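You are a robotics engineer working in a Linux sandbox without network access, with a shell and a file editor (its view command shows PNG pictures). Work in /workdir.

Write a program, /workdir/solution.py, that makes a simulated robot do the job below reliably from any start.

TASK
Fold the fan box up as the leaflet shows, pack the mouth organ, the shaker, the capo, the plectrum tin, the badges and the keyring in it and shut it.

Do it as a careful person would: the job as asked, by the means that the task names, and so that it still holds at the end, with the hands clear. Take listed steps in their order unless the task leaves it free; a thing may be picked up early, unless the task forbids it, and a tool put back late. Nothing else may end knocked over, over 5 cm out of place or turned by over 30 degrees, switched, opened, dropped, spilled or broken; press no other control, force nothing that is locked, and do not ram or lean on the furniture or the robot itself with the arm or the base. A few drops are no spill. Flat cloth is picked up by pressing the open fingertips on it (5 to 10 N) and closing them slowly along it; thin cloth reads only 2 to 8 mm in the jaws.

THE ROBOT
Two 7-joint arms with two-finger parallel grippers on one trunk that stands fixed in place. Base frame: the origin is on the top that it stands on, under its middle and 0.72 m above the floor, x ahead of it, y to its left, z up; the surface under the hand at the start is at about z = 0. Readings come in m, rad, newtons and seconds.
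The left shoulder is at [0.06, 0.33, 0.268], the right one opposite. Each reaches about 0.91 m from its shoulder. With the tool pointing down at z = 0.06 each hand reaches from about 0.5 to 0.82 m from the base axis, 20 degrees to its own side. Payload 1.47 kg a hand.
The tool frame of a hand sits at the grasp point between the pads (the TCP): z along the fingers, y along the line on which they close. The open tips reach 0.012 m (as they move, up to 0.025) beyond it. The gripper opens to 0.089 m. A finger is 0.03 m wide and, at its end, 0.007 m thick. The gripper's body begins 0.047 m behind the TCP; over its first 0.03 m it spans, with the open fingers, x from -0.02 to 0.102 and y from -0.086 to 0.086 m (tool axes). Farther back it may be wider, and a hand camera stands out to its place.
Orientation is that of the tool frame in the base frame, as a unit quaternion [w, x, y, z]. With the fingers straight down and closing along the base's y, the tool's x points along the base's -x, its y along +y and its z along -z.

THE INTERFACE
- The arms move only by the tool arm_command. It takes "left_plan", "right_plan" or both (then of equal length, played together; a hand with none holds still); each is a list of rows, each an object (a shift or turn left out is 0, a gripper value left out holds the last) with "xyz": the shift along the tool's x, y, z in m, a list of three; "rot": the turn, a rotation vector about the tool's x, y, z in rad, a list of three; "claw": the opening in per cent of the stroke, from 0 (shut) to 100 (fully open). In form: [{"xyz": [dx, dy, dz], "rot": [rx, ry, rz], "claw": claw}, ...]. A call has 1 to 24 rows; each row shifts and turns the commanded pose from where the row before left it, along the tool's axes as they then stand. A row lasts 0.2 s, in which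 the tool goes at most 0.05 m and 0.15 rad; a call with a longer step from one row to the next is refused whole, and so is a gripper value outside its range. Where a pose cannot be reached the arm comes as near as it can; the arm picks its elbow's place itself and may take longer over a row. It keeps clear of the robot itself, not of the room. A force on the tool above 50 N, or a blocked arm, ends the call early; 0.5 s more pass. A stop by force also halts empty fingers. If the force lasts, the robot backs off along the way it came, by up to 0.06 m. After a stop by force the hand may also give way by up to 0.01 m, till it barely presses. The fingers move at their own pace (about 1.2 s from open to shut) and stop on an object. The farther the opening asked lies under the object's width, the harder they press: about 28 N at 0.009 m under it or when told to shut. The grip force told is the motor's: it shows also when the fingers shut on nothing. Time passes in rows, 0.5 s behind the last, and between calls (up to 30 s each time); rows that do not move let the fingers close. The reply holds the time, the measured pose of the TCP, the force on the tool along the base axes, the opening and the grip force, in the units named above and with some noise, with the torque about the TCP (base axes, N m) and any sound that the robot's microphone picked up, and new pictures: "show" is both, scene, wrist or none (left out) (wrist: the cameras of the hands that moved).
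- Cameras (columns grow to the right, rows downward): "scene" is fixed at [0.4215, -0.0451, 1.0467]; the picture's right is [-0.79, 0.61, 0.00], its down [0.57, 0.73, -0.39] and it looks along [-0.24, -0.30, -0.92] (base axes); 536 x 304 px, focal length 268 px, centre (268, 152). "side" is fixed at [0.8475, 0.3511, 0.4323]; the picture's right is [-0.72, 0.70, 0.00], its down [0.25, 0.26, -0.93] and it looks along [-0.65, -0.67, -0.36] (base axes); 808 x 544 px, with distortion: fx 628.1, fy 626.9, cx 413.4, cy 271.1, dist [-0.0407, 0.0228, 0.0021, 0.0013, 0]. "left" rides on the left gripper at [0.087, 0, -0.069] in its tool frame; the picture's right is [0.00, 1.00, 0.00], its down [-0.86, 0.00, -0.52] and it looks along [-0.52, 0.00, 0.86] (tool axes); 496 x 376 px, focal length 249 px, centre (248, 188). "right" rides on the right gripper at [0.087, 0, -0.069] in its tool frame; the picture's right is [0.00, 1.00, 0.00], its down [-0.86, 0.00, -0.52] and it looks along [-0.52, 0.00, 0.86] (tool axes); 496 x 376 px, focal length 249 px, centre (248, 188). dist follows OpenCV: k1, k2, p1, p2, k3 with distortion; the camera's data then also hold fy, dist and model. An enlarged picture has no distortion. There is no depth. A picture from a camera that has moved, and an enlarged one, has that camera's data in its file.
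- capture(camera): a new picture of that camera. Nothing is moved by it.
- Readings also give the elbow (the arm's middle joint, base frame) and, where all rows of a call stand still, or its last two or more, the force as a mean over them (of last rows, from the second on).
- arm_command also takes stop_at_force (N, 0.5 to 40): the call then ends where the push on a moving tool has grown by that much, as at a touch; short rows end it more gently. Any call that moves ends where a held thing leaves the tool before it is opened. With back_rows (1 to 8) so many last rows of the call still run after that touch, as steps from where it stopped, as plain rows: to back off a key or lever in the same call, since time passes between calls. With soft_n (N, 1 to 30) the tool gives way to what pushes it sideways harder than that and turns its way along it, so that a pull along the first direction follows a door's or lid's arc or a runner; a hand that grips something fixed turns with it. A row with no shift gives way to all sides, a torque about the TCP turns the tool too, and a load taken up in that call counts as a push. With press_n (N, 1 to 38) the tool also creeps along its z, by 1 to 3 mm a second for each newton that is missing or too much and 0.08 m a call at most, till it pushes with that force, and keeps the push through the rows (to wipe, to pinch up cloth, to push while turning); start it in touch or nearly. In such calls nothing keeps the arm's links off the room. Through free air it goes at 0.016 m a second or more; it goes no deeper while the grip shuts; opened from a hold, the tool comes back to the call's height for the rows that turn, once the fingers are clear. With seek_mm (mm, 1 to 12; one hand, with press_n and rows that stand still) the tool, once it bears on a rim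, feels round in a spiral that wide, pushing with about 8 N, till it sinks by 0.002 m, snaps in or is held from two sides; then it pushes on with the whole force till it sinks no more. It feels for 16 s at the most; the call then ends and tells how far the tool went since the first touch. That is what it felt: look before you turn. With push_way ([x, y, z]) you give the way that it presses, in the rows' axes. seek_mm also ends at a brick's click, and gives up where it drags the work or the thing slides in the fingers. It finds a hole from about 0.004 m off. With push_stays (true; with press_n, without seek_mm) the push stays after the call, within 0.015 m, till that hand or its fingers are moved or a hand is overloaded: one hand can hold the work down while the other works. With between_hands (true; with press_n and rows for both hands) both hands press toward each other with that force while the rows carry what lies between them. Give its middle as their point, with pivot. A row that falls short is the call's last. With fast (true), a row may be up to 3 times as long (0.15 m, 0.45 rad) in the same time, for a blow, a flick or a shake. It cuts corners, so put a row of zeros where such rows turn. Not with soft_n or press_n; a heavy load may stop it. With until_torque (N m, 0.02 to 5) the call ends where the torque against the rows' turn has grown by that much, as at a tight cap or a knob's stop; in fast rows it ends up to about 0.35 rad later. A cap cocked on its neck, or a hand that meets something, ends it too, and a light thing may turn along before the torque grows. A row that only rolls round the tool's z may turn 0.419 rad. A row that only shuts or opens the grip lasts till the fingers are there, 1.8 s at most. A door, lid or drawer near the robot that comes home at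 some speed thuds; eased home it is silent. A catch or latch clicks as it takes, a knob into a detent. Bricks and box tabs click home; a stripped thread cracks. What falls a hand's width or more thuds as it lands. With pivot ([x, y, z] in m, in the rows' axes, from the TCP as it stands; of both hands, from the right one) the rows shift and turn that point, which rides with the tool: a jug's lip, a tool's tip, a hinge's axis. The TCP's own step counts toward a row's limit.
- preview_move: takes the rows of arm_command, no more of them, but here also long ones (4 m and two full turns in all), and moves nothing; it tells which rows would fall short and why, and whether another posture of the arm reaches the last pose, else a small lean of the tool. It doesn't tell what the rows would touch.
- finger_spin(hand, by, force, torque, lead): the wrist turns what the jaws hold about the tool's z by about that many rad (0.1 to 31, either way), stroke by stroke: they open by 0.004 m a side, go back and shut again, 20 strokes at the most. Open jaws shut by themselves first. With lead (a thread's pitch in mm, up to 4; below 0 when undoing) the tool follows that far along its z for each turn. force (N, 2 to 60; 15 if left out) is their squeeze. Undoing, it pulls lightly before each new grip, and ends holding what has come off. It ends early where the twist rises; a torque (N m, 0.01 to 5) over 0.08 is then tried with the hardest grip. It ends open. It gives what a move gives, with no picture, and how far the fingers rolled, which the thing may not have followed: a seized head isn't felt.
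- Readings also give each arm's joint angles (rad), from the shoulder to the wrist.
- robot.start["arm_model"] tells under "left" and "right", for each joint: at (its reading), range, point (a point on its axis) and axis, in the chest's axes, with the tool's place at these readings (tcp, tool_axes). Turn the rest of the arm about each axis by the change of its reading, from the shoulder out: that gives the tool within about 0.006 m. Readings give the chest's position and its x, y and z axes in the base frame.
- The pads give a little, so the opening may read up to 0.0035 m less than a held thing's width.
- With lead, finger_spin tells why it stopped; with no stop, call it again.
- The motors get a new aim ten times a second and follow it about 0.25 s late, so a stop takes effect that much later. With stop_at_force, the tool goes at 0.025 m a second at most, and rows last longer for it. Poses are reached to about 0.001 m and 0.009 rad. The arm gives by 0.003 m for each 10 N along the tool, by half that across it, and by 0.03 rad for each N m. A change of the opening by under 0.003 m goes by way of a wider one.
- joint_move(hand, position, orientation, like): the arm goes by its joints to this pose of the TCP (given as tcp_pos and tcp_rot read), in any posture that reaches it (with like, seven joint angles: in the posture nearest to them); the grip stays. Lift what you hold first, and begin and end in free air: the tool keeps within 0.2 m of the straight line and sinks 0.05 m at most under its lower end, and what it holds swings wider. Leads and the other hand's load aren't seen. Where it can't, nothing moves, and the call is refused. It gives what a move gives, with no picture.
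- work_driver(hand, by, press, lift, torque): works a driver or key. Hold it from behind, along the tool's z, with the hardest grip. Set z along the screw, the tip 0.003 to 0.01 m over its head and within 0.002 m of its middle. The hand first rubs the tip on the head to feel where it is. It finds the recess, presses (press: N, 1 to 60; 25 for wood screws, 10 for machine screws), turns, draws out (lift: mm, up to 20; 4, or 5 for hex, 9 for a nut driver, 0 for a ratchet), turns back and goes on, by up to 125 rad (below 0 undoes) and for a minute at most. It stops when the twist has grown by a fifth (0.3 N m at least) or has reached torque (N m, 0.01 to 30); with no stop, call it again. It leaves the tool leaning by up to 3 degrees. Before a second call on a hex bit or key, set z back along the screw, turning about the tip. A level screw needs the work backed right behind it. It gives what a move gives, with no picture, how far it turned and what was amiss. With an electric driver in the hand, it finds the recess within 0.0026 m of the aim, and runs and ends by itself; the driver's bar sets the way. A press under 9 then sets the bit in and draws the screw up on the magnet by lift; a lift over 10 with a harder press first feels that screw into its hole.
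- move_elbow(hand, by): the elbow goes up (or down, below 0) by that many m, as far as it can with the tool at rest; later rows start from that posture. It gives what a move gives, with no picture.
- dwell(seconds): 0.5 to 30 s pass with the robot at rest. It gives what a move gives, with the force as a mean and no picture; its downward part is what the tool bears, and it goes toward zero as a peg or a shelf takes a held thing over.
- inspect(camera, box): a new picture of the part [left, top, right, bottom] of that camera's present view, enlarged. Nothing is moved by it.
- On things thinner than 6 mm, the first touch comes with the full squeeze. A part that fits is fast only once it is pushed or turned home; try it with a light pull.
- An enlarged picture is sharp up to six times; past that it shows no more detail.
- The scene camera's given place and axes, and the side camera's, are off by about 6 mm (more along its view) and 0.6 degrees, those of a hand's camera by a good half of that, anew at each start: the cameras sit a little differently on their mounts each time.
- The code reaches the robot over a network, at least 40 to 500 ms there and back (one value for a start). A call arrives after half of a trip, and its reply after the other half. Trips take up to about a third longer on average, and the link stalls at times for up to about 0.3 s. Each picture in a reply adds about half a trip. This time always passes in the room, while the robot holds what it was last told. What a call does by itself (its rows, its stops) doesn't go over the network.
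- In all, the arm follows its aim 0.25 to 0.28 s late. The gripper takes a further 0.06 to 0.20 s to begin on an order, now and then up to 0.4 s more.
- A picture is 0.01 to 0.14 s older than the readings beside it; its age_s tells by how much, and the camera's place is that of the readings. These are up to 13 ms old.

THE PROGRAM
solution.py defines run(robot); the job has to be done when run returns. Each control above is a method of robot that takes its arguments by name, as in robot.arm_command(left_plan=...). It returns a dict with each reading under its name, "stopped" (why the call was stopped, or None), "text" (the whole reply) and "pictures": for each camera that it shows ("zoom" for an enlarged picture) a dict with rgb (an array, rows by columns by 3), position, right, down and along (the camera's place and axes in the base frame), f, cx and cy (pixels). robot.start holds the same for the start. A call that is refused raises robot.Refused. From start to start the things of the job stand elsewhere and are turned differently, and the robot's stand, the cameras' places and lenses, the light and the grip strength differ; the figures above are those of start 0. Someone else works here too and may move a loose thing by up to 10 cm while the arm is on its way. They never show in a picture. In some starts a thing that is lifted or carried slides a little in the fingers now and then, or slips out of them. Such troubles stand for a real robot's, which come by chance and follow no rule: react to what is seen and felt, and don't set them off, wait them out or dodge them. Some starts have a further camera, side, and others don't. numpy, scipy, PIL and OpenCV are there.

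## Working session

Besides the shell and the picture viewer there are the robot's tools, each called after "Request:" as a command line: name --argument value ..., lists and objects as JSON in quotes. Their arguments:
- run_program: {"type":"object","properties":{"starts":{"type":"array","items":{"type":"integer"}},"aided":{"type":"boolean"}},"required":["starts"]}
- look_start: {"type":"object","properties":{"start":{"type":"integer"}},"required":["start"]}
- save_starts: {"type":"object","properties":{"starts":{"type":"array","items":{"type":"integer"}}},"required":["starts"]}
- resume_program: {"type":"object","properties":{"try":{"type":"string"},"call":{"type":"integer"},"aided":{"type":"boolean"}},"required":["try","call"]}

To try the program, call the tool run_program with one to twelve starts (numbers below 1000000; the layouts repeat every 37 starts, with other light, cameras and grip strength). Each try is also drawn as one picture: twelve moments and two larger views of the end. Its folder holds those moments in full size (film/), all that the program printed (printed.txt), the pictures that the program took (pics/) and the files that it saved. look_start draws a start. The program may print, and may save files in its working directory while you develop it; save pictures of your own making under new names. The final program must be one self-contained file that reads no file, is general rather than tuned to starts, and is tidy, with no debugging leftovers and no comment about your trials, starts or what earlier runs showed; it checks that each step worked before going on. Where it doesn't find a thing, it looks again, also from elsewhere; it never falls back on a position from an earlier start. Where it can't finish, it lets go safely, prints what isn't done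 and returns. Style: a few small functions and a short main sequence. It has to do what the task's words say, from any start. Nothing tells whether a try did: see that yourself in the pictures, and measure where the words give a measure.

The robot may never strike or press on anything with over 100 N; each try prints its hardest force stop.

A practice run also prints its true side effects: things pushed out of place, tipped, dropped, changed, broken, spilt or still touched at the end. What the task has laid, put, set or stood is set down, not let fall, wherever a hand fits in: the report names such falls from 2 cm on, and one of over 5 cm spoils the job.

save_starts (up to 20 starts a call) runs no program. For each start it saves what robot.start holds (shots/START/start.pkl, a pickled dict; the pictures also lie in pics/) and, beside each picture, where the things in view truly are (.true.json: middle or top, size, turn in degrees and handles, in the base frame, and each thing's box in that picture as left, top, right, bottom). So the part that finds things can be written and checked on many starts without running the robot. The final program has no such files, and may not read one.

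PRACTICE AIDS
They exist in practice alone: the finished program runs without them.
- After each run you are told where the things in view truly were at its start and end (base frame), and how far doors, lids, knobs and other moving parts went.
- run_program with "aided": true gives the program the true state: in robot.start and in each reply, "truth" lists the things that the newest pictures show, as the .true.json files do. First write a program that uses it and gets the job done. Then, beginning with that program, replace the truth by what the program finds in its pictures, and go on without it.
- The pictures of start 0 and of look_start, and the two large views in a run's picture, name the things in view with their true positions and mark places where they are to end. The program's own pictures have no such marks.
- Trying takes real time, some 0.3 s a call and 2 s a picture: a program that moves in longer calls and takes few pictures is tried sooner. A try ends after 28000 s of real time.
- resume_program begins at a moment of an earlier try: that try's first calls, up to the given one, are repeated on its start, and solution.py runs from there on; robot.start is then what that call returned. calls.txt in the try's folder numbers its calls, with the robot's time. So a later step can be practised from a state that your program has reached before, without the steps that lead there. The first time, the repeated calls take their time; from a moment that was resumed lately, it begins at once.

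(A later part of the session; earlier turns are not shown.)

View /workdir/runs/057_start0/film.png

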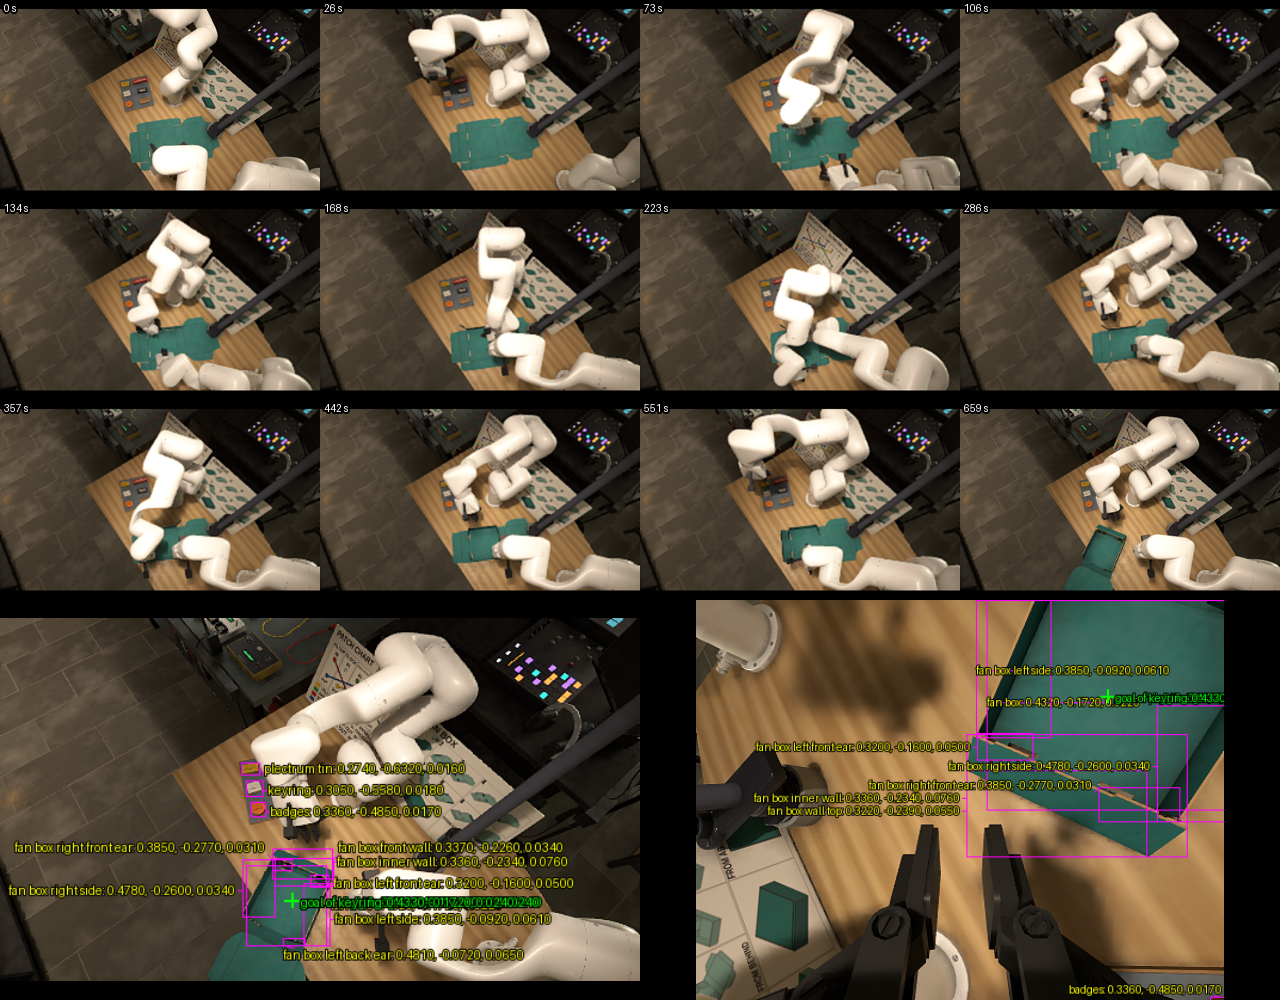

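```bash
cd /workdir && ls && wc -l dev/*.py && cat build.sh && cat /tmp/ed.py
```

```text
__pycache__
build.sh
dev
final.py
keep
last.sh
mk.sh
montage.py
pics
runs
shots
solution.py
start0
tab.py
tab2.py
    53 dev/aid.py
   219 dev/bench.py
   108 dev/card.py
   422 dev/core.py
   125 dev/desk.py
    22 dev/e1.py
    32 dev/e10.py
    49 dev/e11.py
    21 dev/e12.py
     6 dev/e13.py
    14 dev/e14.py
    21 dev/e15.py
     7 dev/e16.py
    10 dev/e17.py
    20 dev/e18.py
    16 dev/e19.py
    26 dev/e2.py
    21 dev/e20.py
    19 dev/e21.py
    27 dev/e22.py
    12 dev/e23.py
    30 dev/e24.py
    14 dev/e25.py
     3 dev/e26.py
    29 dev/e3.py
    36 dev/e30.py
    27 dev/e4.py
    25 dev/e5.py
    20 dev/e6.py
    23 dev/e7.py
    12 dev/e8.py
    12 dev/e9.py
   253 dev/fold.py
   215 dev/lib0.py
    71 dev/main.py
   110 dev/pack.py
   148 dev/see.py
    50 dev/shut.py
    14 dev/t_feas.py
    13 dev/t_guard.py
    30 dev/t_map.py
    13 dev/t_map2.py
    10 dev/t_out.py
    13 dev/t_out2.py
     7 dev/t_p2.py
    23 dev/t_reach.py
    18 dev/t_rect.py
    35 dev/t_see.py
    39 dev/t_seq.py
    76 dev/trace.py
  2619 total
#!/bin/bash
cd /workdir; cat dev/core.py dev/card.py dev/see.py dev/desk.py dev/bench.py dev/fold.py dev/pack.py dev/shut.py dev/main.py > final.py; cat final.py "$@" > solution.py; python3 -m py_compile solution.py && wc -l final.py
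def sub(f, a, b, count=1):
    p='/workdir/dev/%s.py'%f; s=open(p).read()
    assert s.count(a)>=1, (f, a)
    assert count!=1 or s.count(a)==1, ('multiple', f, a)
    open(p,'w').write(s.replace(a,b))
def between(f, a, z, b):
    p='/workdir/dev/%s.py'%f; s=open(p).read()
    i=s.index(a); j=s.index(z,i) if z else len(s)
    open(p,'w').write(s[:i]+b+s[j:])
```

```bash
cd /workdir && cat dev/core.py
```

```text
"""Folds the fan box as its leaflet shows, packs the six gifts in it and shuts it.

The hand cameras fit a jointed model of the box to its edges before and after every step. One hand holds
the card down while the other folds, and the box is slid to where both arms have room for the next step.
"""
import re
from collections import namedtuple
from contextlib import contextmanager
from functools import partial

import cv2
import numpy as np
from scipy.optimize import least_squares
from scipy.spatial.distance import cdist
from scipy.spatial.transform import Rotation

HANDS = ('left', 'right')
X, Y, Z = np.eye(3)
OPEN = 0.0888
Pose = namedtuple('Pose', 'p R o')


class Trouble(Exception):
    """A step that could not be done."""


# ---------------------------------------------------------------- geometry

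def unit(v):
    return np.asarray(v, float) / np.linalg.norm(v)


def turn(axis, degrees):
    return Rotation.from_rotvec(unit(axis) * np.radians(degrees)).as_matrix()


def rotvec(R):
    return Rotation.from_matrix(R).as_rotvec()


def sin(degrees):
    return np.sin(np.radians(degrees))


def cos(degrees):
    return np.cos(np.radians(degrees))


def down(camera_side, lean_to=X, lean=0):
    """Fingers down, the hand camera on the given side, the hand leaning toward lean_to."""
    R = np.column_stack([unit(camera_side), np.cross(-Z, unit(camera_side)), -Z])
    return turn(np.cross(Z, lean_to), lean) @ R


def tip(o):
    """How far the fingertips reach beyond the TCP at opening o."""
    return np.sqrt(0.055 ** 2 - (o / 2 - 0.009) ** 2) - 0.02974


def tips_at(point, R, o=0.0, pad=None):
    """The pose with the lowest fingertip corner at the point's height. The middle between the
    tips lies over the point or, with pad, the gripping edge of the finger on that side."""
    side = 0 if pad is None else np.sign(R[:, 1] @ pad)
    p = point - R @ [0, side * o / 2, tip(o)]
    p[2] = point[2] - (R[2, 2] * tip(o) - abs(R[2, 0]) * 0.014 - abs(R[2, 1]) * (o / 2 + 0.006))
    return Pose(p, R, o)


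def tilt(pose):
    return 1 + pose.R[2, 2]


def moved(pose, by):
    return pose._replace(p=pose.p + by)


def lifted(pose, z=0.15):
    """The pose drawn back along the fingers to a height at which the hand travels."""
    return pose._replace(p=pose.p + pose.R[:, 2] * max(0, z - pose.p[2]) / pose.R[2, 2])


class Frame:
    """A place and a turn on the desk."""

    def __init__(self, x, y, yaw):
        self.c, self.yaw, self.R = np.array([x, y, 0.0]), yaw, turn(Z, yaw)

    def point(self, p):
        return np.asarray(p) @ self.R.T + self.c

    def local(self, p):
        return (np.asarray(p) - self.c) @ self.R

    def pose(self, pose):
        return Pose(self.point(pose.p), self.R @ pose.R, pose.o)

    def toward(self, goal, count):
        """Frames on the way from this one to the goal, both included."""
        turned = (goal.yaw - self.yaw + 180) % 360 - 180
        return [Frame(*(self.c + (goal.c - self.c) * t)[:2], self.yaw + turned * t) for t in np.linspace(0, 1, count)]


# ---------------------------------------------------------------- arm model

class ArmModel:
    """Kinematics of one arm and balls that enclose it, for many postures at once."""

    def __init__(self, start, hand):
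        model, chest = start['arm_model'][hand], np.array(start['chest position'])
        self.q0, (self.low, self.high) = np.array(model['at']), np.array(model['range']).T
        self.points, self.axes = np.array(model['point']) + chest, np.array([unit(a) for a in model['axis']])
        self.tcp, self.R0 = np.array(model['tcp']) + chest, np.array(model['tool_axes']).T
        self.cross = np.array([np.cross(a, np.eye(3)).T for a in self.axes])
        self.foot = self.points[0] * [1, 1, 0]

    def forward(self, q):
        R, t = np.tile(np.eye(3), (len(q), 1, 1)), np.zeros((len(q), 3))
        points, axes = [], []
        for point, axis, K, a in zip(self.points, self.axes, self.cross, (q - self.q0).T[:, :, None, None]):
            points.append(R @ point + t)
            axes.append(R @ axis)
            R = R @ (np.eye(3) + np.sin(a) * K + (1 - np.cos(a)) * (K @ K))
            t = points[-1] - R @ point
        return R @ self.tcp + t, R @ self.R0, np.stack(points, 1), np.stack(axes, 1)

    def natural(self, p, R):
        """Elbow-up postures near the given poses, from which to solve."""
        wrist = p - 0.2 * R[:, :, 2] - self.foot
        q = np.tile([0, 0.2, 0, 2.0, 0, 0.9, 0], (len(p), 1))
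        q[:, 0] = np.sign(self.axes[0, 2]) * np.arctan2(wrist[:, 1], wrist[:, 0])
        _, now, _, axes = self.forward(q)
        d = now.transpose(0, 2, 1) @ R
        q[:, 6] = np.arctan2(d[:, 1, 0] - d[:, 0, 1], d[:, 0, 0] + d[:, 1, 1]) * np.sign(axes[0, 6] @ now[0, :, 2])
        return np.clip(q, self.low, self.high)

    def solve(self, p, R, q, rounds):
        """Postures for the poses, and how much room each has to its limits (below 0: not reached)."""
        for _ in range(rounds):
            x, now, points, axes = self.forward(q)
            d = R @ now.transpose(0, 2, 1)
            w = (d - d.transpose(0, 2, 1))[:, [2, 0, 1], [1, 2, 0]]
            twice_sin = np.linalg.norm(w, axis=1) + 1e-12
            error = np.hstack([p - x, 0.3 * w * (np.arctan2(twice_sin, np.trace(d, 0, 1, 2) - 1) / twice_sin)[:, None]])
            size = np.linalg.norm(error, axis=1, keepdims=True)
            J = np.concatenate([np.cross(axes, x[:, None] - points), 0.3 * axes], 2)
            JJ = J.transpose(0, 2, 1) @ J
            step = J @ np.linalg.solve(JJ + 1e-4 * np.eye(6), (error * np.minimum(1, 0.15 / (size + 1e-9)))[..., None])
            q = np.clip(q + step[..., 0], self.low, self.high)
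        to_limit = np.minimum(q - self.low, self.high - q).min(1)
        room = np.minimum(0.2 * (to_limit - 0.04), np.sqrt(np.linalg.eigvalsh(JJ)[:, 0].clip(0)) - 0.025)
        return q, np.where(size[:, 0] < 0.001, room, -0.02 - size[:, 0])

    def balls(self, q, o):
        """Centres and radii; those of the hand come first."""
        x, R, points, _ = self.forward(q)
        local = np.tile(HAND[:, :3], (len(q), 1, 1))
        local[:, :4, 1] += np.outer(o, [0.5, -0.5, 0.37, -0.37])
        shoulder, elbow, wrist = points[:, 1], points[:, 3], points[:, 5]
        arm = [wrist + (elbow - wrist) * t for t in (0, 0.25, 0.5, 0.75, 1)]
        arm += [elbow + (shoulder - elbow) * t for t in (0.33, 0.67)]
        centres = np.concatenate([x[:, None] + local @ R.transpose(0, 2, 1), np.stack(arm, 1)], 1)
        return centres, np.r_[HAND[:, 3], 0.07, 0.065, 0.06, 0.07, 0.085, 0.08, 0.08]

    def column(self, shoulder):
        return np.array([[*self.foot[:2], z, r] for z, r in ((0.02, 0.065), (0.08, 0.06), (0.14, 0.06), (0.2, 0.07), (0.27, shoulder))])


HAND = np.array([[0, 0.005, 0, 0.018], [0, -0.005, 0, 0.018], [0, 0.03, -0.05, 0.025], [0, -0.03, -0.05, 0.025],
                 [0, 0.022, -0.08, 0.035], [0, -0.022, -0.08, 0.035], [0.087, 0, -0.069, 0.026], [-0.045, 0, -0.1, 0.026],
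                 [0, 0, -0.125, 0.048], [0, 0, -0.17, 0.047], [0, 0, -0.215, 0.048], [0, 0, -0.26, 0.052]])
MAST = np.array([[0, 0, 0.03, 0.06], [0, 0, 0.08, 0.055], [0.05, 0, 0.11, 0.035]]
                + [[0.03 - 0.2 * (z - 0.12), 0, z, 0.028] for z in np.arange(0.15, 0.8, 0.04)])


def gap(centres, radii, others, other_radii):
    """The least distance between the others and each set of balls (the last axis but one of centres)."""
    d = (cdist(centres.reshape(-1, 3), others.reshape(-1, 3)) - other_radii).min(1)
    return (d.reshape(centres.shape[:-1]) - radii).min(-1)


Plan = namedtuple('Plan', 'hand index q room')
DETOURS = np.array(sorted(([a, b, 0, c, 0, 0, 0] for a in (0, -0.3, 0.3, -0.7, 0.7) for b in (0, -0.3, -0.7) for c in (0, -0.4, 0.4)),
                          key=np.linalg.norm))


class Planner:
    """Chooses among ways of doing a move the one that leaves the arms most room."""
    ENOUGH = 0.035

    def __init__(self, start):
        self.arms = {hand: ArmModel(start, hand) for hand in HANDS}
        self.things = np.zeros((0, 4))

    def clearance(self, hand, q, o):
        """How far the arm in these postures stays from the robot's fixed parts and from things; also its balls."""
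        arm, n = self.arms[hand], len(HAND) + 1
        fixed, own = np.vstack([MAST, self.arms[other_hand(hand)].column(0.12), self.things]), arm.column(0.095)
        centres, radii = arm.balls(q, o)
        return np.minimum(gap(centres, radii, fixed[:, :3], fixed[:, 3]), gap(centres[:, :n], radii[:n], own[:, :3], own[:, 3])), centres, radii

    def rate(self, hand, paths):
        """For equally long lists of poses: first postures, room, and the balls along each."""
        arm, count = self.arms[hand], len(paths[0])
        p, R, o = (np.array(v) for v in zip(*(pose for path in paths for pose in path)))
        first, _ = arm.solve(p[::count], R[::count], arm.natural(p[::count], R[::count]), 12)
        q, room = arm.solve(p, R, np.repeat(first, count, 0), 10)
        clear, centres, radii = self.clearance(hand, q, o)
        return first, np.minimum(room, clear).reshape(-1, count).min(1), centres.reshape(len(paths), count, -1, 3), radii

    def alone(self, paths, costs=0.0, hands=HANDS):
        best = []
        for hand in hands:
            q, room, _, _ = self.rate(hand, paths)
            score = np.minimum(room, self.ENOUGH) + 0.02 * room - costs
            best.append((score.max(), Plan(hand, score.argmax(), q[score.argmax()], room[score.argmax()])))
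        return max(best, key=lambda b: b[0])[1]

    def together(self, work, hold, costs=0.0, shared=1):
        """The best working path for one hand with a holding path for the other; costs[work, hold].
        The holding hand is in the last shared poses of its path during the work. Stretched arms give way
        under load, so a long reach counts as little room."""
        best, costs = [], costs + np.zeros((len(work), len(hold)))
        for hand in HANDS:
            (qw, room_w, balls_w, radii), (qh, room_h, balls_h, _) = self.rate(hand, work), self.rate(other_hand(hand), hold)
            reach_w, reach_h = (np.linalg.norm(balls[:, -1, 0, :2] - self.arms[h].foot[:2], axis=1)
                                for balls, h in ((balls_w, hand), (balls_h, other_hand(hand))))
            room = np.minimum.outer(np.minimum(room_w, 0.32 - reach_w / 2), np.minimum(room_h, 0.32 - reach_h / 2))
            for i in np.flatnonzero(room.max(1) > 0):
                j = (room[i] > 0) & (costs[i] < 1)
                between = gap(balls_h[j, -shared:], radii, balls_w[i], np.tile(radii, balls_w.shape[1]))
                room[i, j] = np.minimum(room[i, j], between.min(1))
            room[costs >= 1] = -1
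            score = np.minimum(room, self.ENOUGH) + 0.02 * room - costs
            i, j = np.unravel_index(score.argmax(), score.shape)
            best.append((score[i, j], Plan(hand, i, qw[i], room[i, j]), Plan(other_hand(hand), j, qh[j], room[i, j])))
        return max(best, key=lambda b: b[0])[1:]


def other_hand(hand):
    return HANDS[hand == 'left']


# ---------------------------------------------------------------- moving

class Arms:
    """Moves the hands through poses in the base frame and keeps the newest readings."""

    def __init__(self, robot):
        self.robot, self.reading, self.planner = robot, robot.start, Planner(robot.start)
        self.aim = {hand: self.pose(hand) for hand in HANDS}
        self.height, self.parked, self.heard = 0.15, set(), []

    def call(self, control, **arguments):
        try:
            reply = getattr(self.robot, control)(**arguments)
        except self.robot.Refused as refusal:
            raise Trouble('%s was refused (%s)' % (control, refusal))
        if 'left_tcp_pos' in reply:
            self.reading = reply
        self.heard += re.findall(r'\w+', ' '.join(re.findall(r'heard: (.*)', reply['text'])))
        return reply

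    def pose(self, hand):
        w, x, y, z = self.reading[hand + '_tcp_rot']
        return Pose(np.array(self.reading[hand + '_tcp_pos']), Rotation.from_quat([x, y, z, w]).as_matrix(),
                    self.reading[hand + '_opening'])

    def force(self, hand):
        return np.array(self.reading.get(hand + '_mean force', self.reading[hand + '_wrist_force']))

    def joints(self, hand):
        return np.array(self.reading[hand + '_joint angles'])

    def balls(self, hand):
        centres, radii = self.planner.arms[hand].balls(self.joints(hand)[None], [self.pose(hand).o])
        return np.c_[centres[0], radii]

    def to_shoulder(self, hand):
        return unit((self.planner.arms[hand].foot - self.aim[hand].p) * [1, 1, 0])

    def rows(self, hand, poses, step, rest):
        rows, ends, now = [], [], self.aim[hand]
        for pose in poses:
            w = rotvec(now.R.T @ pose.R)
            n = max(1, int(np.ceil(max(np.linalg.norm(pose.p - now.p) / step, np.linalg.norm(w) / 0.13) - 1e-6)))
            part, shift = Rotation.from_rotvec(w / n).as_matrix(), (pose.p - now.p) / n
            for _ in range(n):
                rows.append({'xyz': (now.R.T @ shift).tolist(), 'rot': (w / n).tolist()})
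                if pose.o is not None and pose.o != now.o:
                    rows[-1]['claw'] = float(np.clip(100 * pose.o / OPEN, 0, 100))
                now = Pose(now.p + shift, now.R @ part, now.o if pose.o is None else pose.o)
                ends.append(now)
        return rows + [{'xyz': [0, 0, 0]}] * rest, ends + [now] * rest

    def move(self, hand, poses, step=0.03, rest=0, carrying=False, **options):
        """Goes through the poses; returns why it stopped early, if it did."""
        self.parked.discard(hand)
        rows, ends = self.rows(hand, [poses] if isinstance(poses, Pose) else poses, step, rest)
        while rows:
            reply = self.call('arm_command', **{hand + '_plan': rows[:24]}, **options)
            self.aim[hand], why = ends[:24][-1], reply['stopped']
            if not why and 'short by' not in reply['text']:
                rows, ends = rows[24:], ends[24:]
                continue
            self.aim[hand] = self.pose(hand)._replace(o=None)
            if carrying or 'left the tool' not in (why or ''):
                return why or 'fell short'
            row = re.search(r'row (\d+)', why)
            rows, ends = self.rows(hand, ends[int(row.group(1)) - 1 if row else len(ends[:24]) - 1:], step, 0)

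    def go(self, hand, poses, **options):
        """A move that has to reach its end."""
        why = self.move(hand, poses, **options)
        if why:
            raise Trouble('the %s hand was stopped (%s)' % (hand, why))

    def shift(self, hand, by, **options):
        self.go(hand, moved(self.aim[hand], by), **options)

    def lower(self, hand, pose):
        """Comes down to the pose, feeling for anything that may be in the way."""
        self.go(hand, lifted(pose, self.height - 0.04))
        self.go(hand, pose, stop_at_force=8)

    def settle(self, hand, pose):
        """Goes to a pose in free air and takes up the small error with which it is reached."""
        self.go(hand, pose, rest=3)
        self.aim[hand] = self.pose(hand)._replace(o=self.aim[hand].o)

    def follow(self, hand, poses, along):
        """Goes from pose to pose and makes up for how far the arm gives in the direction along."""
        lag = 0.0
        for pose in poses:
            self.go(hand, moved(pose, lag * along), step=0.01, rest=2)
            lag = np.clip(lag + along @ (pose.p - self.pose(hand).p), -0.012, 0.012)
            if np.linalg.norm(self.force(hand)) > 28:
                raise Trouble('the card jams under the %s hand' % hand)

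    def press(self, hand, pose, push):
        """Sets the fingertips down at the pose and leaves them pushing with the force push."""
        self.settle(hand, lifted(pose, pose.p[2] + 0.008))
        idle, give = self.force(hand), np.array([0.0004, 0.0004, 0.00045])
        self.go(hand, [pose, moved(pose, give * push * 0.9 - self.to_shoulder(hand) * push[2] * 0.00013)], step=0.0025, rest=2)
        for _ in range(6):
            missing = push + self.force(hand) - idle
            if np.linalg.norm(missing) < 3 - 0.1 * push[2]:
                return
            self.shift(hand, np.clip(give * missing, -0.007, 0.007), step=0.0025, rest=2)
        raise Trouble('the %s hand finds no hold on the card' % hand)

    def grip(self, hand, o):
        self.call('arm_command', **{hand + '_plan': [{'claw': float(np.clip(100 * o / OPEN, 0, 100))}]})
        self.aim[hand] = self.aim[hand]._replace(o=o)
        return self.reading[hand + '_opening']

    @contextmanager
    def pinching(self, hand, release):
        """Holds the card between the fingers and lets go again, come what may."""
        try:
            if self.grip(hand, 0) < 0.0012:
                raise Trouble('the %s hand missed the card' % hand)
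            yield
        finally:
            self.grip(hand, release)

    def rise(self, hand):
        """Draws the hand back along its fingers, or else straight up, to the height of travel."""
        if self.aim[hand].p[2] < self.height - 0.012 and self.move(hand, lifted(self.aim[hand], self.height), step=0.04):
            self.move(hand, moved(self.aim[hand], max(0, self.height - self.aim[hand].p[2]) * Z))

    def route(self, hand, q):
        """Postures through which the arm gets to q, above the box and clear of the other arm; none if there is no way."""
        arm, now, other = self.planner.arms[hand], self.joints(hand), self.balls(other_hand(hand))
        vias = np.clip((now + q) / 2 + DETOURS, arm.low, arm.high)
        ways = np.vstack([np.linspace(now, vias, 12), np.linspace(vias, q, 12)]).reshape(-1, 7)
        clear, centres, radii = self.planner.clearance(hand, ways, np.full(len(ways), self.pose(hand).o))
        over_box = (centres[..., 2] - radii)[:, :len(HAND)].min(1) - self.height + 0.07
        gaps = np.array([gap(centres, radii, other[:, :3], other[:, 3]), clear + 0.01, over_box]).reshape(3, -1, len(vias))
        needed = np.minimum(gaps[:, [0, -1], :1].min(1) - 0.003, 0.015)
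        for k in np.flatnonzero((gaps.min(1) > needed).all(0)):
            return [vias[k], q] if k else [q]
        return []

    def swing(self, hand, pose, q):
        """By the joints, through free air, to the pose in the posture q."""
        route = self.route(hand, q)
        if not route:
            raise Trouble('the %s arm finds no way' % hand)
        self.parked.discard(hand)
        for like in route:
            p, R = pose[:2] if like is q else (v[0] for v in self.planner.arms[hand].forward(like[None])[:2])
            x, y, z, w = Rotation.from_matrix(R).as_quat().tolist()
            why = self.call('joint_move', hand=hand, position=p.tolist(), orientation=[w, x, y, z], like=like.tolist())['stopped']
            self.aim[hand] = self.pose(hand)._replace(o=None) if why else Pose(p, R, self.aim[hand].o)
            if why:
                raise Trouble('the %s hand was stopped (%s)' % (hand, why))

    def park(self, hand):
        if hand not in self.parked:
            side = 1 if hand == 'left' else -1
            arm, p = self.planner.arms[hand], np.array([[0.33, side * 0.48, 0.36]])
            R = down(turn(Z, side * 27) @ X)[None]
            like, _ = arm.solve(p, R, arm.natural(p, R), 14)
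            self.rise(hand)
            like[0, 6] = self.joints(hand)[6].clip(-2.8, 2.8)
            self.swing(hand, Pose(p[0], arm.forward(like)[1][0], None), like[0])
            self.parked.add(hand)

    def travel(self, hand, pose, q, other_holds=False):
        """Brings the hand to a pose in free air, in a posture like q and with the pose's opening."""
        (q,), _ = self.planner.arms[hand].solve(pose.p[None], pose.R[None], q[None], 4)
        other = self.balls(other_hand(hand))
        self.rise(hand)
        taken = gap(*self.planner.arms[hand].balls(q[None], [OPEN]), other[:, :3], other[:, 3]) < 0.015
        if not other_holds and (taken or not self.route(hand, q)):
            self.park(other_hand(hand))
        self.swing(hand, pose, q)
        if pose.o is not None and pose.o != self.aim[hand].o:
            self.grip(hand, pose.o)

    def over(self, plan, pose, other_holds=False):
        self.travel(plan.hand, lifted(pose, self.height), plan.q, other_holds)
```

```bash
cd /workdir && cat dev/card.py dev/see.py
```

```text
# ---------------------------------------------------------------- the box

CARD = 0.003
Panel = namedtuple('Panel', 'parent hinge out corners')


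def blank():
    """The panels of the flat box; x runs to its right and y from the floor to the lid."""
    def panel(parent, corners):
        corners = np.c_[np.array(corners), np.zeros(len(corners))]
        out = unit(np.cross(Z, corners[-1] - corners[0]))
        return Panel(parent, (corners[0] + corners[-1]) / 2, out * np.sign(out @ (corners[1] - corners[0])), corners)

    def strip(parent, near, far, half, far_half=None):
        return panel(parent, [(half, near), (far_half or half, far), (-(far_half or half), far), (-half, near)])
    panels = {'floor': strip(None, -0.0915, 0.0915, 0.0965), 'front wall': strip('floor', -0.0915, -0.1425, 0.0965),
              'rim': strip('front wall', -0.1425, -0.149, 0.092), 'inner wall': strip('rim', -0.149, -0.197, 0.092),
              'back wall': strip('floor', 0.0915, 0.1425, 0.0965), 'lid': strip('back wall', 0.1425, 0.3156, 0.0925),
              'flap': strip('lid', 0.3156, 0.358, 0.087, 0.076)}
    side = np.array([(0.0965, -0.088), (0.1475, -0.088), (0.1475, 0.088), (0.0965, 0.088)])
    ear = np.array([(0.145, 0.088), (0.145, 0.126), (0.1355, 0.1465), (0.0995, 0.1465), (0.0995, 0.088)])
    wing = np.array([(0.0925, 0.1495), (0.113, 0.16), (0.124, 0.175), (0.135, 0.196), (0.135, 0.292), (0.0925, 0.3085)])
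    for name, sx in (('right', 1), ('left', -1)):
        panels[name + ' side'] = panel('floor', side * (sx, 1))
        panels[name + ' front ear'] = panel(name + ' side', ear * (sx, -1))
        panels[name + ' back ear'] = panel(name + ' side', ear * (sx, 1))
        panels[name + ' wing'] = panel('lid', wing * (sx, 1))
    return panels


def borders(corners):
    """The two ends and the outward normal of each edge of a convex panel."""
    ends = np.roll(corners, -1, 0)
    normals = np.array([unit(np.cross(Z, d)) for d in ends - corners])
    return corners, ends, normals * np.sign(np.sum(normals * (corners - corners.mean(0)), 1))[:, None]


def edge_marks(spacing=0.008):
    """Points along the edges of all flat panels, the outward normals there, and their panels' numbers."""
    marks = [(a + (b - a) * t, normal, k) for k, edges in enumerate(BORDERS) for a, b, normal in zip(*edges)
             for count in [int(np.linalg.norm(b - a) / spacing)] for t in (np.arange(count) + 0.5) / max(count, 1)]
    return [np.array(column) for column in zip(*marks)]


def face_marks(spacing=0.015):
    """Points all over the flat panels, and their panels' numbers."""
    points = grid(np.arange(-0.141, 0.15, spacing), np.arange(-0.19, 0.36, spacing)).reshape(-1, 3)
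    panel, index = np.nonzero([on_panel(points, k) for k in range(len(PANELS))])
    return points[index], panel


def on_panel(points, k):
    corners, _, normals = BORDERS[k]
    return (points @ normals.T < np.sum(corners * normals, 1)).all(-1)


def grid(xs, ys, z=0.0):
    return np.stack(np.broadcast_arrays(xs[:, None], ys[None], z), -1)


PANELS = blank()
NAMES = list(PANELS)
BORDERS = [borders(panel.corners) for panel in PANELS.values()]
EDGES, NORMALS, EDGE_PANEL = edge_marks()
FACES, FACE_PANEL = face_marks()


class Box(Frame):
    """Where the box stands, and by how many degrees each panel is folded."""

    def __init__(self, x, y, yaw, angles=None):
        super().__init__(x, y, yaw)
        self.angles = angles or dict.fromkeys(NAMES, 0.0)
        creases = Rotation.from_rotvec([np.cross(p.out, Z) * np.radians(self.angles[n]) for n, p in PANELS.items()])
        placed = {None: (self.R, self.c + Z * CARD / 2)}
        for (name, panel), crease in zip(PANELS.items(), creases.as_matrix()):
            R, t = placed[panel.parent]
            placed[name] = R @ crease, t + R @ (panel.hinge - crease @ panel.hinge)
        self.turns, self.shifts = (np.array(v) for v in zip(*(placed[name] for name in NAMES)))

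    def __getitem__(self, name):
        return self.angles[name]

    def at(self, frame):
        return Box(*frame.c[:2], frame.yaw, self.angles)

    def folded(self, angles):
        return Box(*self.c[:2], self.yaw, {**self.angles, **angles})

    def placed(self, points, panels):
        """Where points of the flat blank have come to."""
        return np.einsum('nij,nj->ni', self.turns[panels], points) + self.shifts[panels]

    def points(self):
        return np.vstack([self.placed(FACES, FACE_PANEL), self.placed(EDGES, EDGE_PANEL)])

    def face_hit(self, eye, rays):
        """The number of the panel whose face each ray meets first; -1 for a cut edge or no card."""
        first, depth = np.full(len(rays), -1), np.full(len(rays), np.inf)
        for k, (R, t) in enumerate(zip(self.turns, self.shifts)):
            start, along = (eye - t) @ R, rays @ R
            for side, result in ((1, k), (-1, -1)):
                s = (side * np.sign(start[2]) * CARD / 2 - start[2]) / (along[:, 2] + 1e-12)
                hit = on_panel(start + s[:, None] * along, k) & (s > 0) & (s < depth)
                first[hit], depth[hit] = result, s[hit]
        return first


# ---------------------------------------------------------------- seeing the box

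CELL = 0.005
DESK = grid(np.arange(-0.25, 0.75, CELL), np.arange(-0.9, 0.9, CELL))
Lens = namedtuple('Lens', 'mount cast')


class View:
    """A hand camera's picture. Colours are logarithms, so that their differences hold in shadow."""

    def __init__(self, picture, lens, balls):
        self.picture, self.lens = picture, lens
        self.f, self.centre = picture['f'], np.array([picture['cx'], picture['cy']]) - 0.5
        self.colour = np.log(picture['rgb'].astype(np.float32) + 4)
        self.teal = np.clip(self.colour[..., 1] - self.colour[..., 0], -0.15, 0.45) / 0.6
        height, width = self.teal.shape
        rays = self.rays(grid(np.arange(0, height, 4), np.arange(0, width, 4))[..., 1::-1])
        offsets = balls[:, :3] - self.camera()[0]
        tangent = np.sum(offsets ** 2, 1) - balls[:, 3] ** 2
        hidden = (rays @ offsets[tangent > 0].T > np.sqrt(tangent[tangent > 0])).any(-1)
        hidden[-5:] = True
        self.clear = cv2.resize((~hidden).astype(np.float32), (width, height))

    def camera(self):
        """Its place and axes, corrected by the shift and the turn found for its mount."""
        axes = np.array([self.picture[name] for name in ('right', 'down', 'along')])
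        return self.picture['position'] + self.lens.mount[:3] @ axes, Rotation.from_rotvec(self.lens.mount[3:]).as_matrix() @ axes

    def project(self, points):
        eye, axes = self.camera()
        local = (points - eye) @ axes.T
        return self.centre + self.f * local[..., :2] / np.maximum(local[..., 2:], 1e-3)

    def rays(self, pixels):
        rays = np.concatenate([(pixels - self.centre) / self.f, np.ones_like(pixels[..., :1])], -1) @ self.camera()[1]
        return rays / np.linalg.norm(rays, axis=-1, keepdims=True)

    def sees(self, pixels):
        return sample(self.clear, pixels) > 0.99


def sample(image, pixels):
    """The image at rows of pixels; zero outside it."""
    return cv2.remap(image, np.clip(pixels, -9, 9999).astype(np.float32), None, cv2.INTER_LINEAR)


def seen_edges(view, box, reach):
    """The edge marks at which the view ought to show teal ending, and where within reach pixels it does.
    Gives the marks, their panels, their pixels and normals in the picture, the offsets and the contrasts."""
    eye, _ = view.camera()
    facing = np.sign(np.sum((eye - box.shifts) * box.turns[:, :, 2], 1))
    marks = EDGES + np.outer(facing[EDGE_PANEL], Z) * CARD / 2
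    pixels, along, out = (view.project(box.placed(marks + d, EDGE_PANEL)) for d in (0, 0.001 * np.cross(Z, NORMALS), 0.001 * NORMALS))
    normals = (along - pixels)[:, ::-1] * (1, -1)
    normals *= (np.sign(np.sum(normals * (out - pixels), 1)) / (np.linalg.norm(normals, axis=1) + 1e-9))[:, None]
    inside, outside = box.face_hit(eye, view.rays(np.vstack([pixels - 1.5 * normals, pixels + normals]))).reshape(2, -1)
    steps = np.arange(-reach - 1, reach + 1.1, 0.5)
    lines = pixels[:, None] + steps[:, None] * normals[:, None]
    use = (inside == EDGE_PANEL) & (outside < 0) & view.sees(lines).all(1)
    profile = sample(view.teal, lines)[use]
    drop = profile[:, :-4] - profile[:, 4:]
    best = (drop * (1 - 0.3 * abs(steps[2:-2]) / reach)).argmax(1)
    near = (abs(np.arange(drop.shape[1]) - best[:, None]) <= 2) * drop.clip(0) ** 2 + 1e-9
    return marks[use], EDGE_PANEL[use], pixels[use], normals[use], near @ steps[2:-2] / near.sum(1), drop.max(1)


def support(views, box):
    """How well the pictures bear out the edges and the faces of this box."""
    score = 0.0
    for view in views:
        *_, offsets, contrasts = seen_edges(view, box, 3)
        score += np.sum(np.clip(contrasts / 0.4, 0, 1) * (1 - (offsets / 4) ** 2) - 0.4)
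        pixels = grid(np.arange(5, view.teal.shape[1], 10), np.arange(5, view.teal.shape[0], 10)).reshape(1, -1, 3)[..., :2]
        covered = (box.face_hit(view.camera()[0], view.rays(pixels[0])) >= 0) & view.sees(pixels)[0]
        score += 0.5 * np.sum(np.sign(sample(view.teal, pixels)[0, covered] - 0.25))
    return score


def agreement(views, box, reach=3):
    """The share of the box's edges that the views show where they belong."""
    contrasts = np.concatenate([seen_edges(view, box, reach)[-1] for view in views])
    return (np.sum(contrasts > 0.2) + 5) / (len(contrasts) + 10)


def fit(views, box, creases=(), mounts=(), reaches=(8, 4, 2, 2)):
    """Adjusts the box's place, the named creases and the given camera mounts to the edges in the views."""
    first = np.r_[box.c[:2], box.yaw, [box[name] for name in creases], np.ravel(mounts)]
    spread = np.r_[0.01, 0.01, 3, [8] * len(creases), ([0.002] * 3 + [0.003] * 3) * len(mounts)]

    def unpack(change):
        values = first + change * spread
        for mount, value in zip(mounts, values[3 + len(creases):].reshape(-1, 6)):
            mount[:] = value
        return Box(*values[:3], {**box.angles, **{name: max(angle, -90 if 'ear' in name else -2) for name, angle in zip(creases, values[3:])}})

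    def errors(change, found):
        now = unpack(change)
        return np.concatenate([change] + [
            (np.sum((view.project(now.placed(marks, panels)) - pixels) * normals, 1) - offsets)[contrasts > 0.2]
            for view, (marks, panels, pixels, normals, offsets, contrasts) in zip(views, found)])
    change = np.zeros(len(first))
    for reach in reaches:
        found = [seen_edges(view, unpack(change), reach) for view in views]
        change = least_squares(errors, change, args=(found,), loss='cauchy', f_scale=reach / 3, max_nfev=8).x
    return unpack(change)


def search(views, box, reach, turns):
    """The place within reach, and the turn, at which the box covers teal and its outline borders on something else."""
    local, best = box.at(Frame(0, 0, 0)), []
    shifts = grid(*[np.linspace(-reach, reach, 21)] * 2).reshape(-1, 1, 3)
    faces, ring = local.placed(FACES, FACE_PANEL)[::2], local.placed(EDGES + 0.012 * NORMALS, EDGE_PANEL)[::2]
    open_ring = [ring[box.face_hit(view.camera()[0], box.point(ring) - view.camera()[0]) < 0] for view in views]
    for yaw in box.yaw + np.asarray(turns):
        frame, score = Frame(*box.c[:2], yaw), 0
        for view, around in zip(views, open_ring):
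            for points, weight in ((faces, 1), (around, -1)):
                pixels = view.project(frame.point(points) + shifts)
                score = score + weight * np.sum(view.sees(pixels) * (sample(view.teal, pixels) - 0.25), 1)
        best.append((score.max(), Frame(*(box.c + shifts[score.argmax(), 0])[:2], yaw)))
    return box.at(max(best, key=lambda b: b[0])[1])


def find_box(views, box):
    """The box, folded as given, wherever the views show most teal."""
    teal = sum(view.sees(pixels) & (sample(view.teal, pixels) > 0.3) for view in views for pixels in [view.project(DESK)])
    i, j = np.unravel_index(cv2.blur((teal > 0).astype(np.float32), (50, 50)).argmax(), teal.shape)
    box = search(views, box.at(Frame(*DESK[i, j, :2], 0)), 0.16, range(0, 360, 8))
    return fit(views, search(views, box, 0.02, range(-6, 7, 2)), reaches=(12, 6, 3))


def find_folds(views, box, choices):
    """From each list of choices the folds that fit the views best; then all are adjusted together."""
    box = fit(views, box, reaches=(12, 6))
    for options in choices:
        likely = sorted((box.folded(option) for option in [{}] + options), key=partial(support, views))[-3:]
        box = max((fit(views, one, list(options[0]), reaches=(8, 4, 2)) for one in likely), key=partial(support, views))
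    return fit(views, box, [name for name in NAMES if abs(box[name]) > 3], reaches=(4, 2, 2))


def angles(name, first, last, step=6):
    return [{name: angle} for angle in range(first, last + 1, step)]


def crossed(some, others):
    return [{**one, **other} for one in some for other in others]
```

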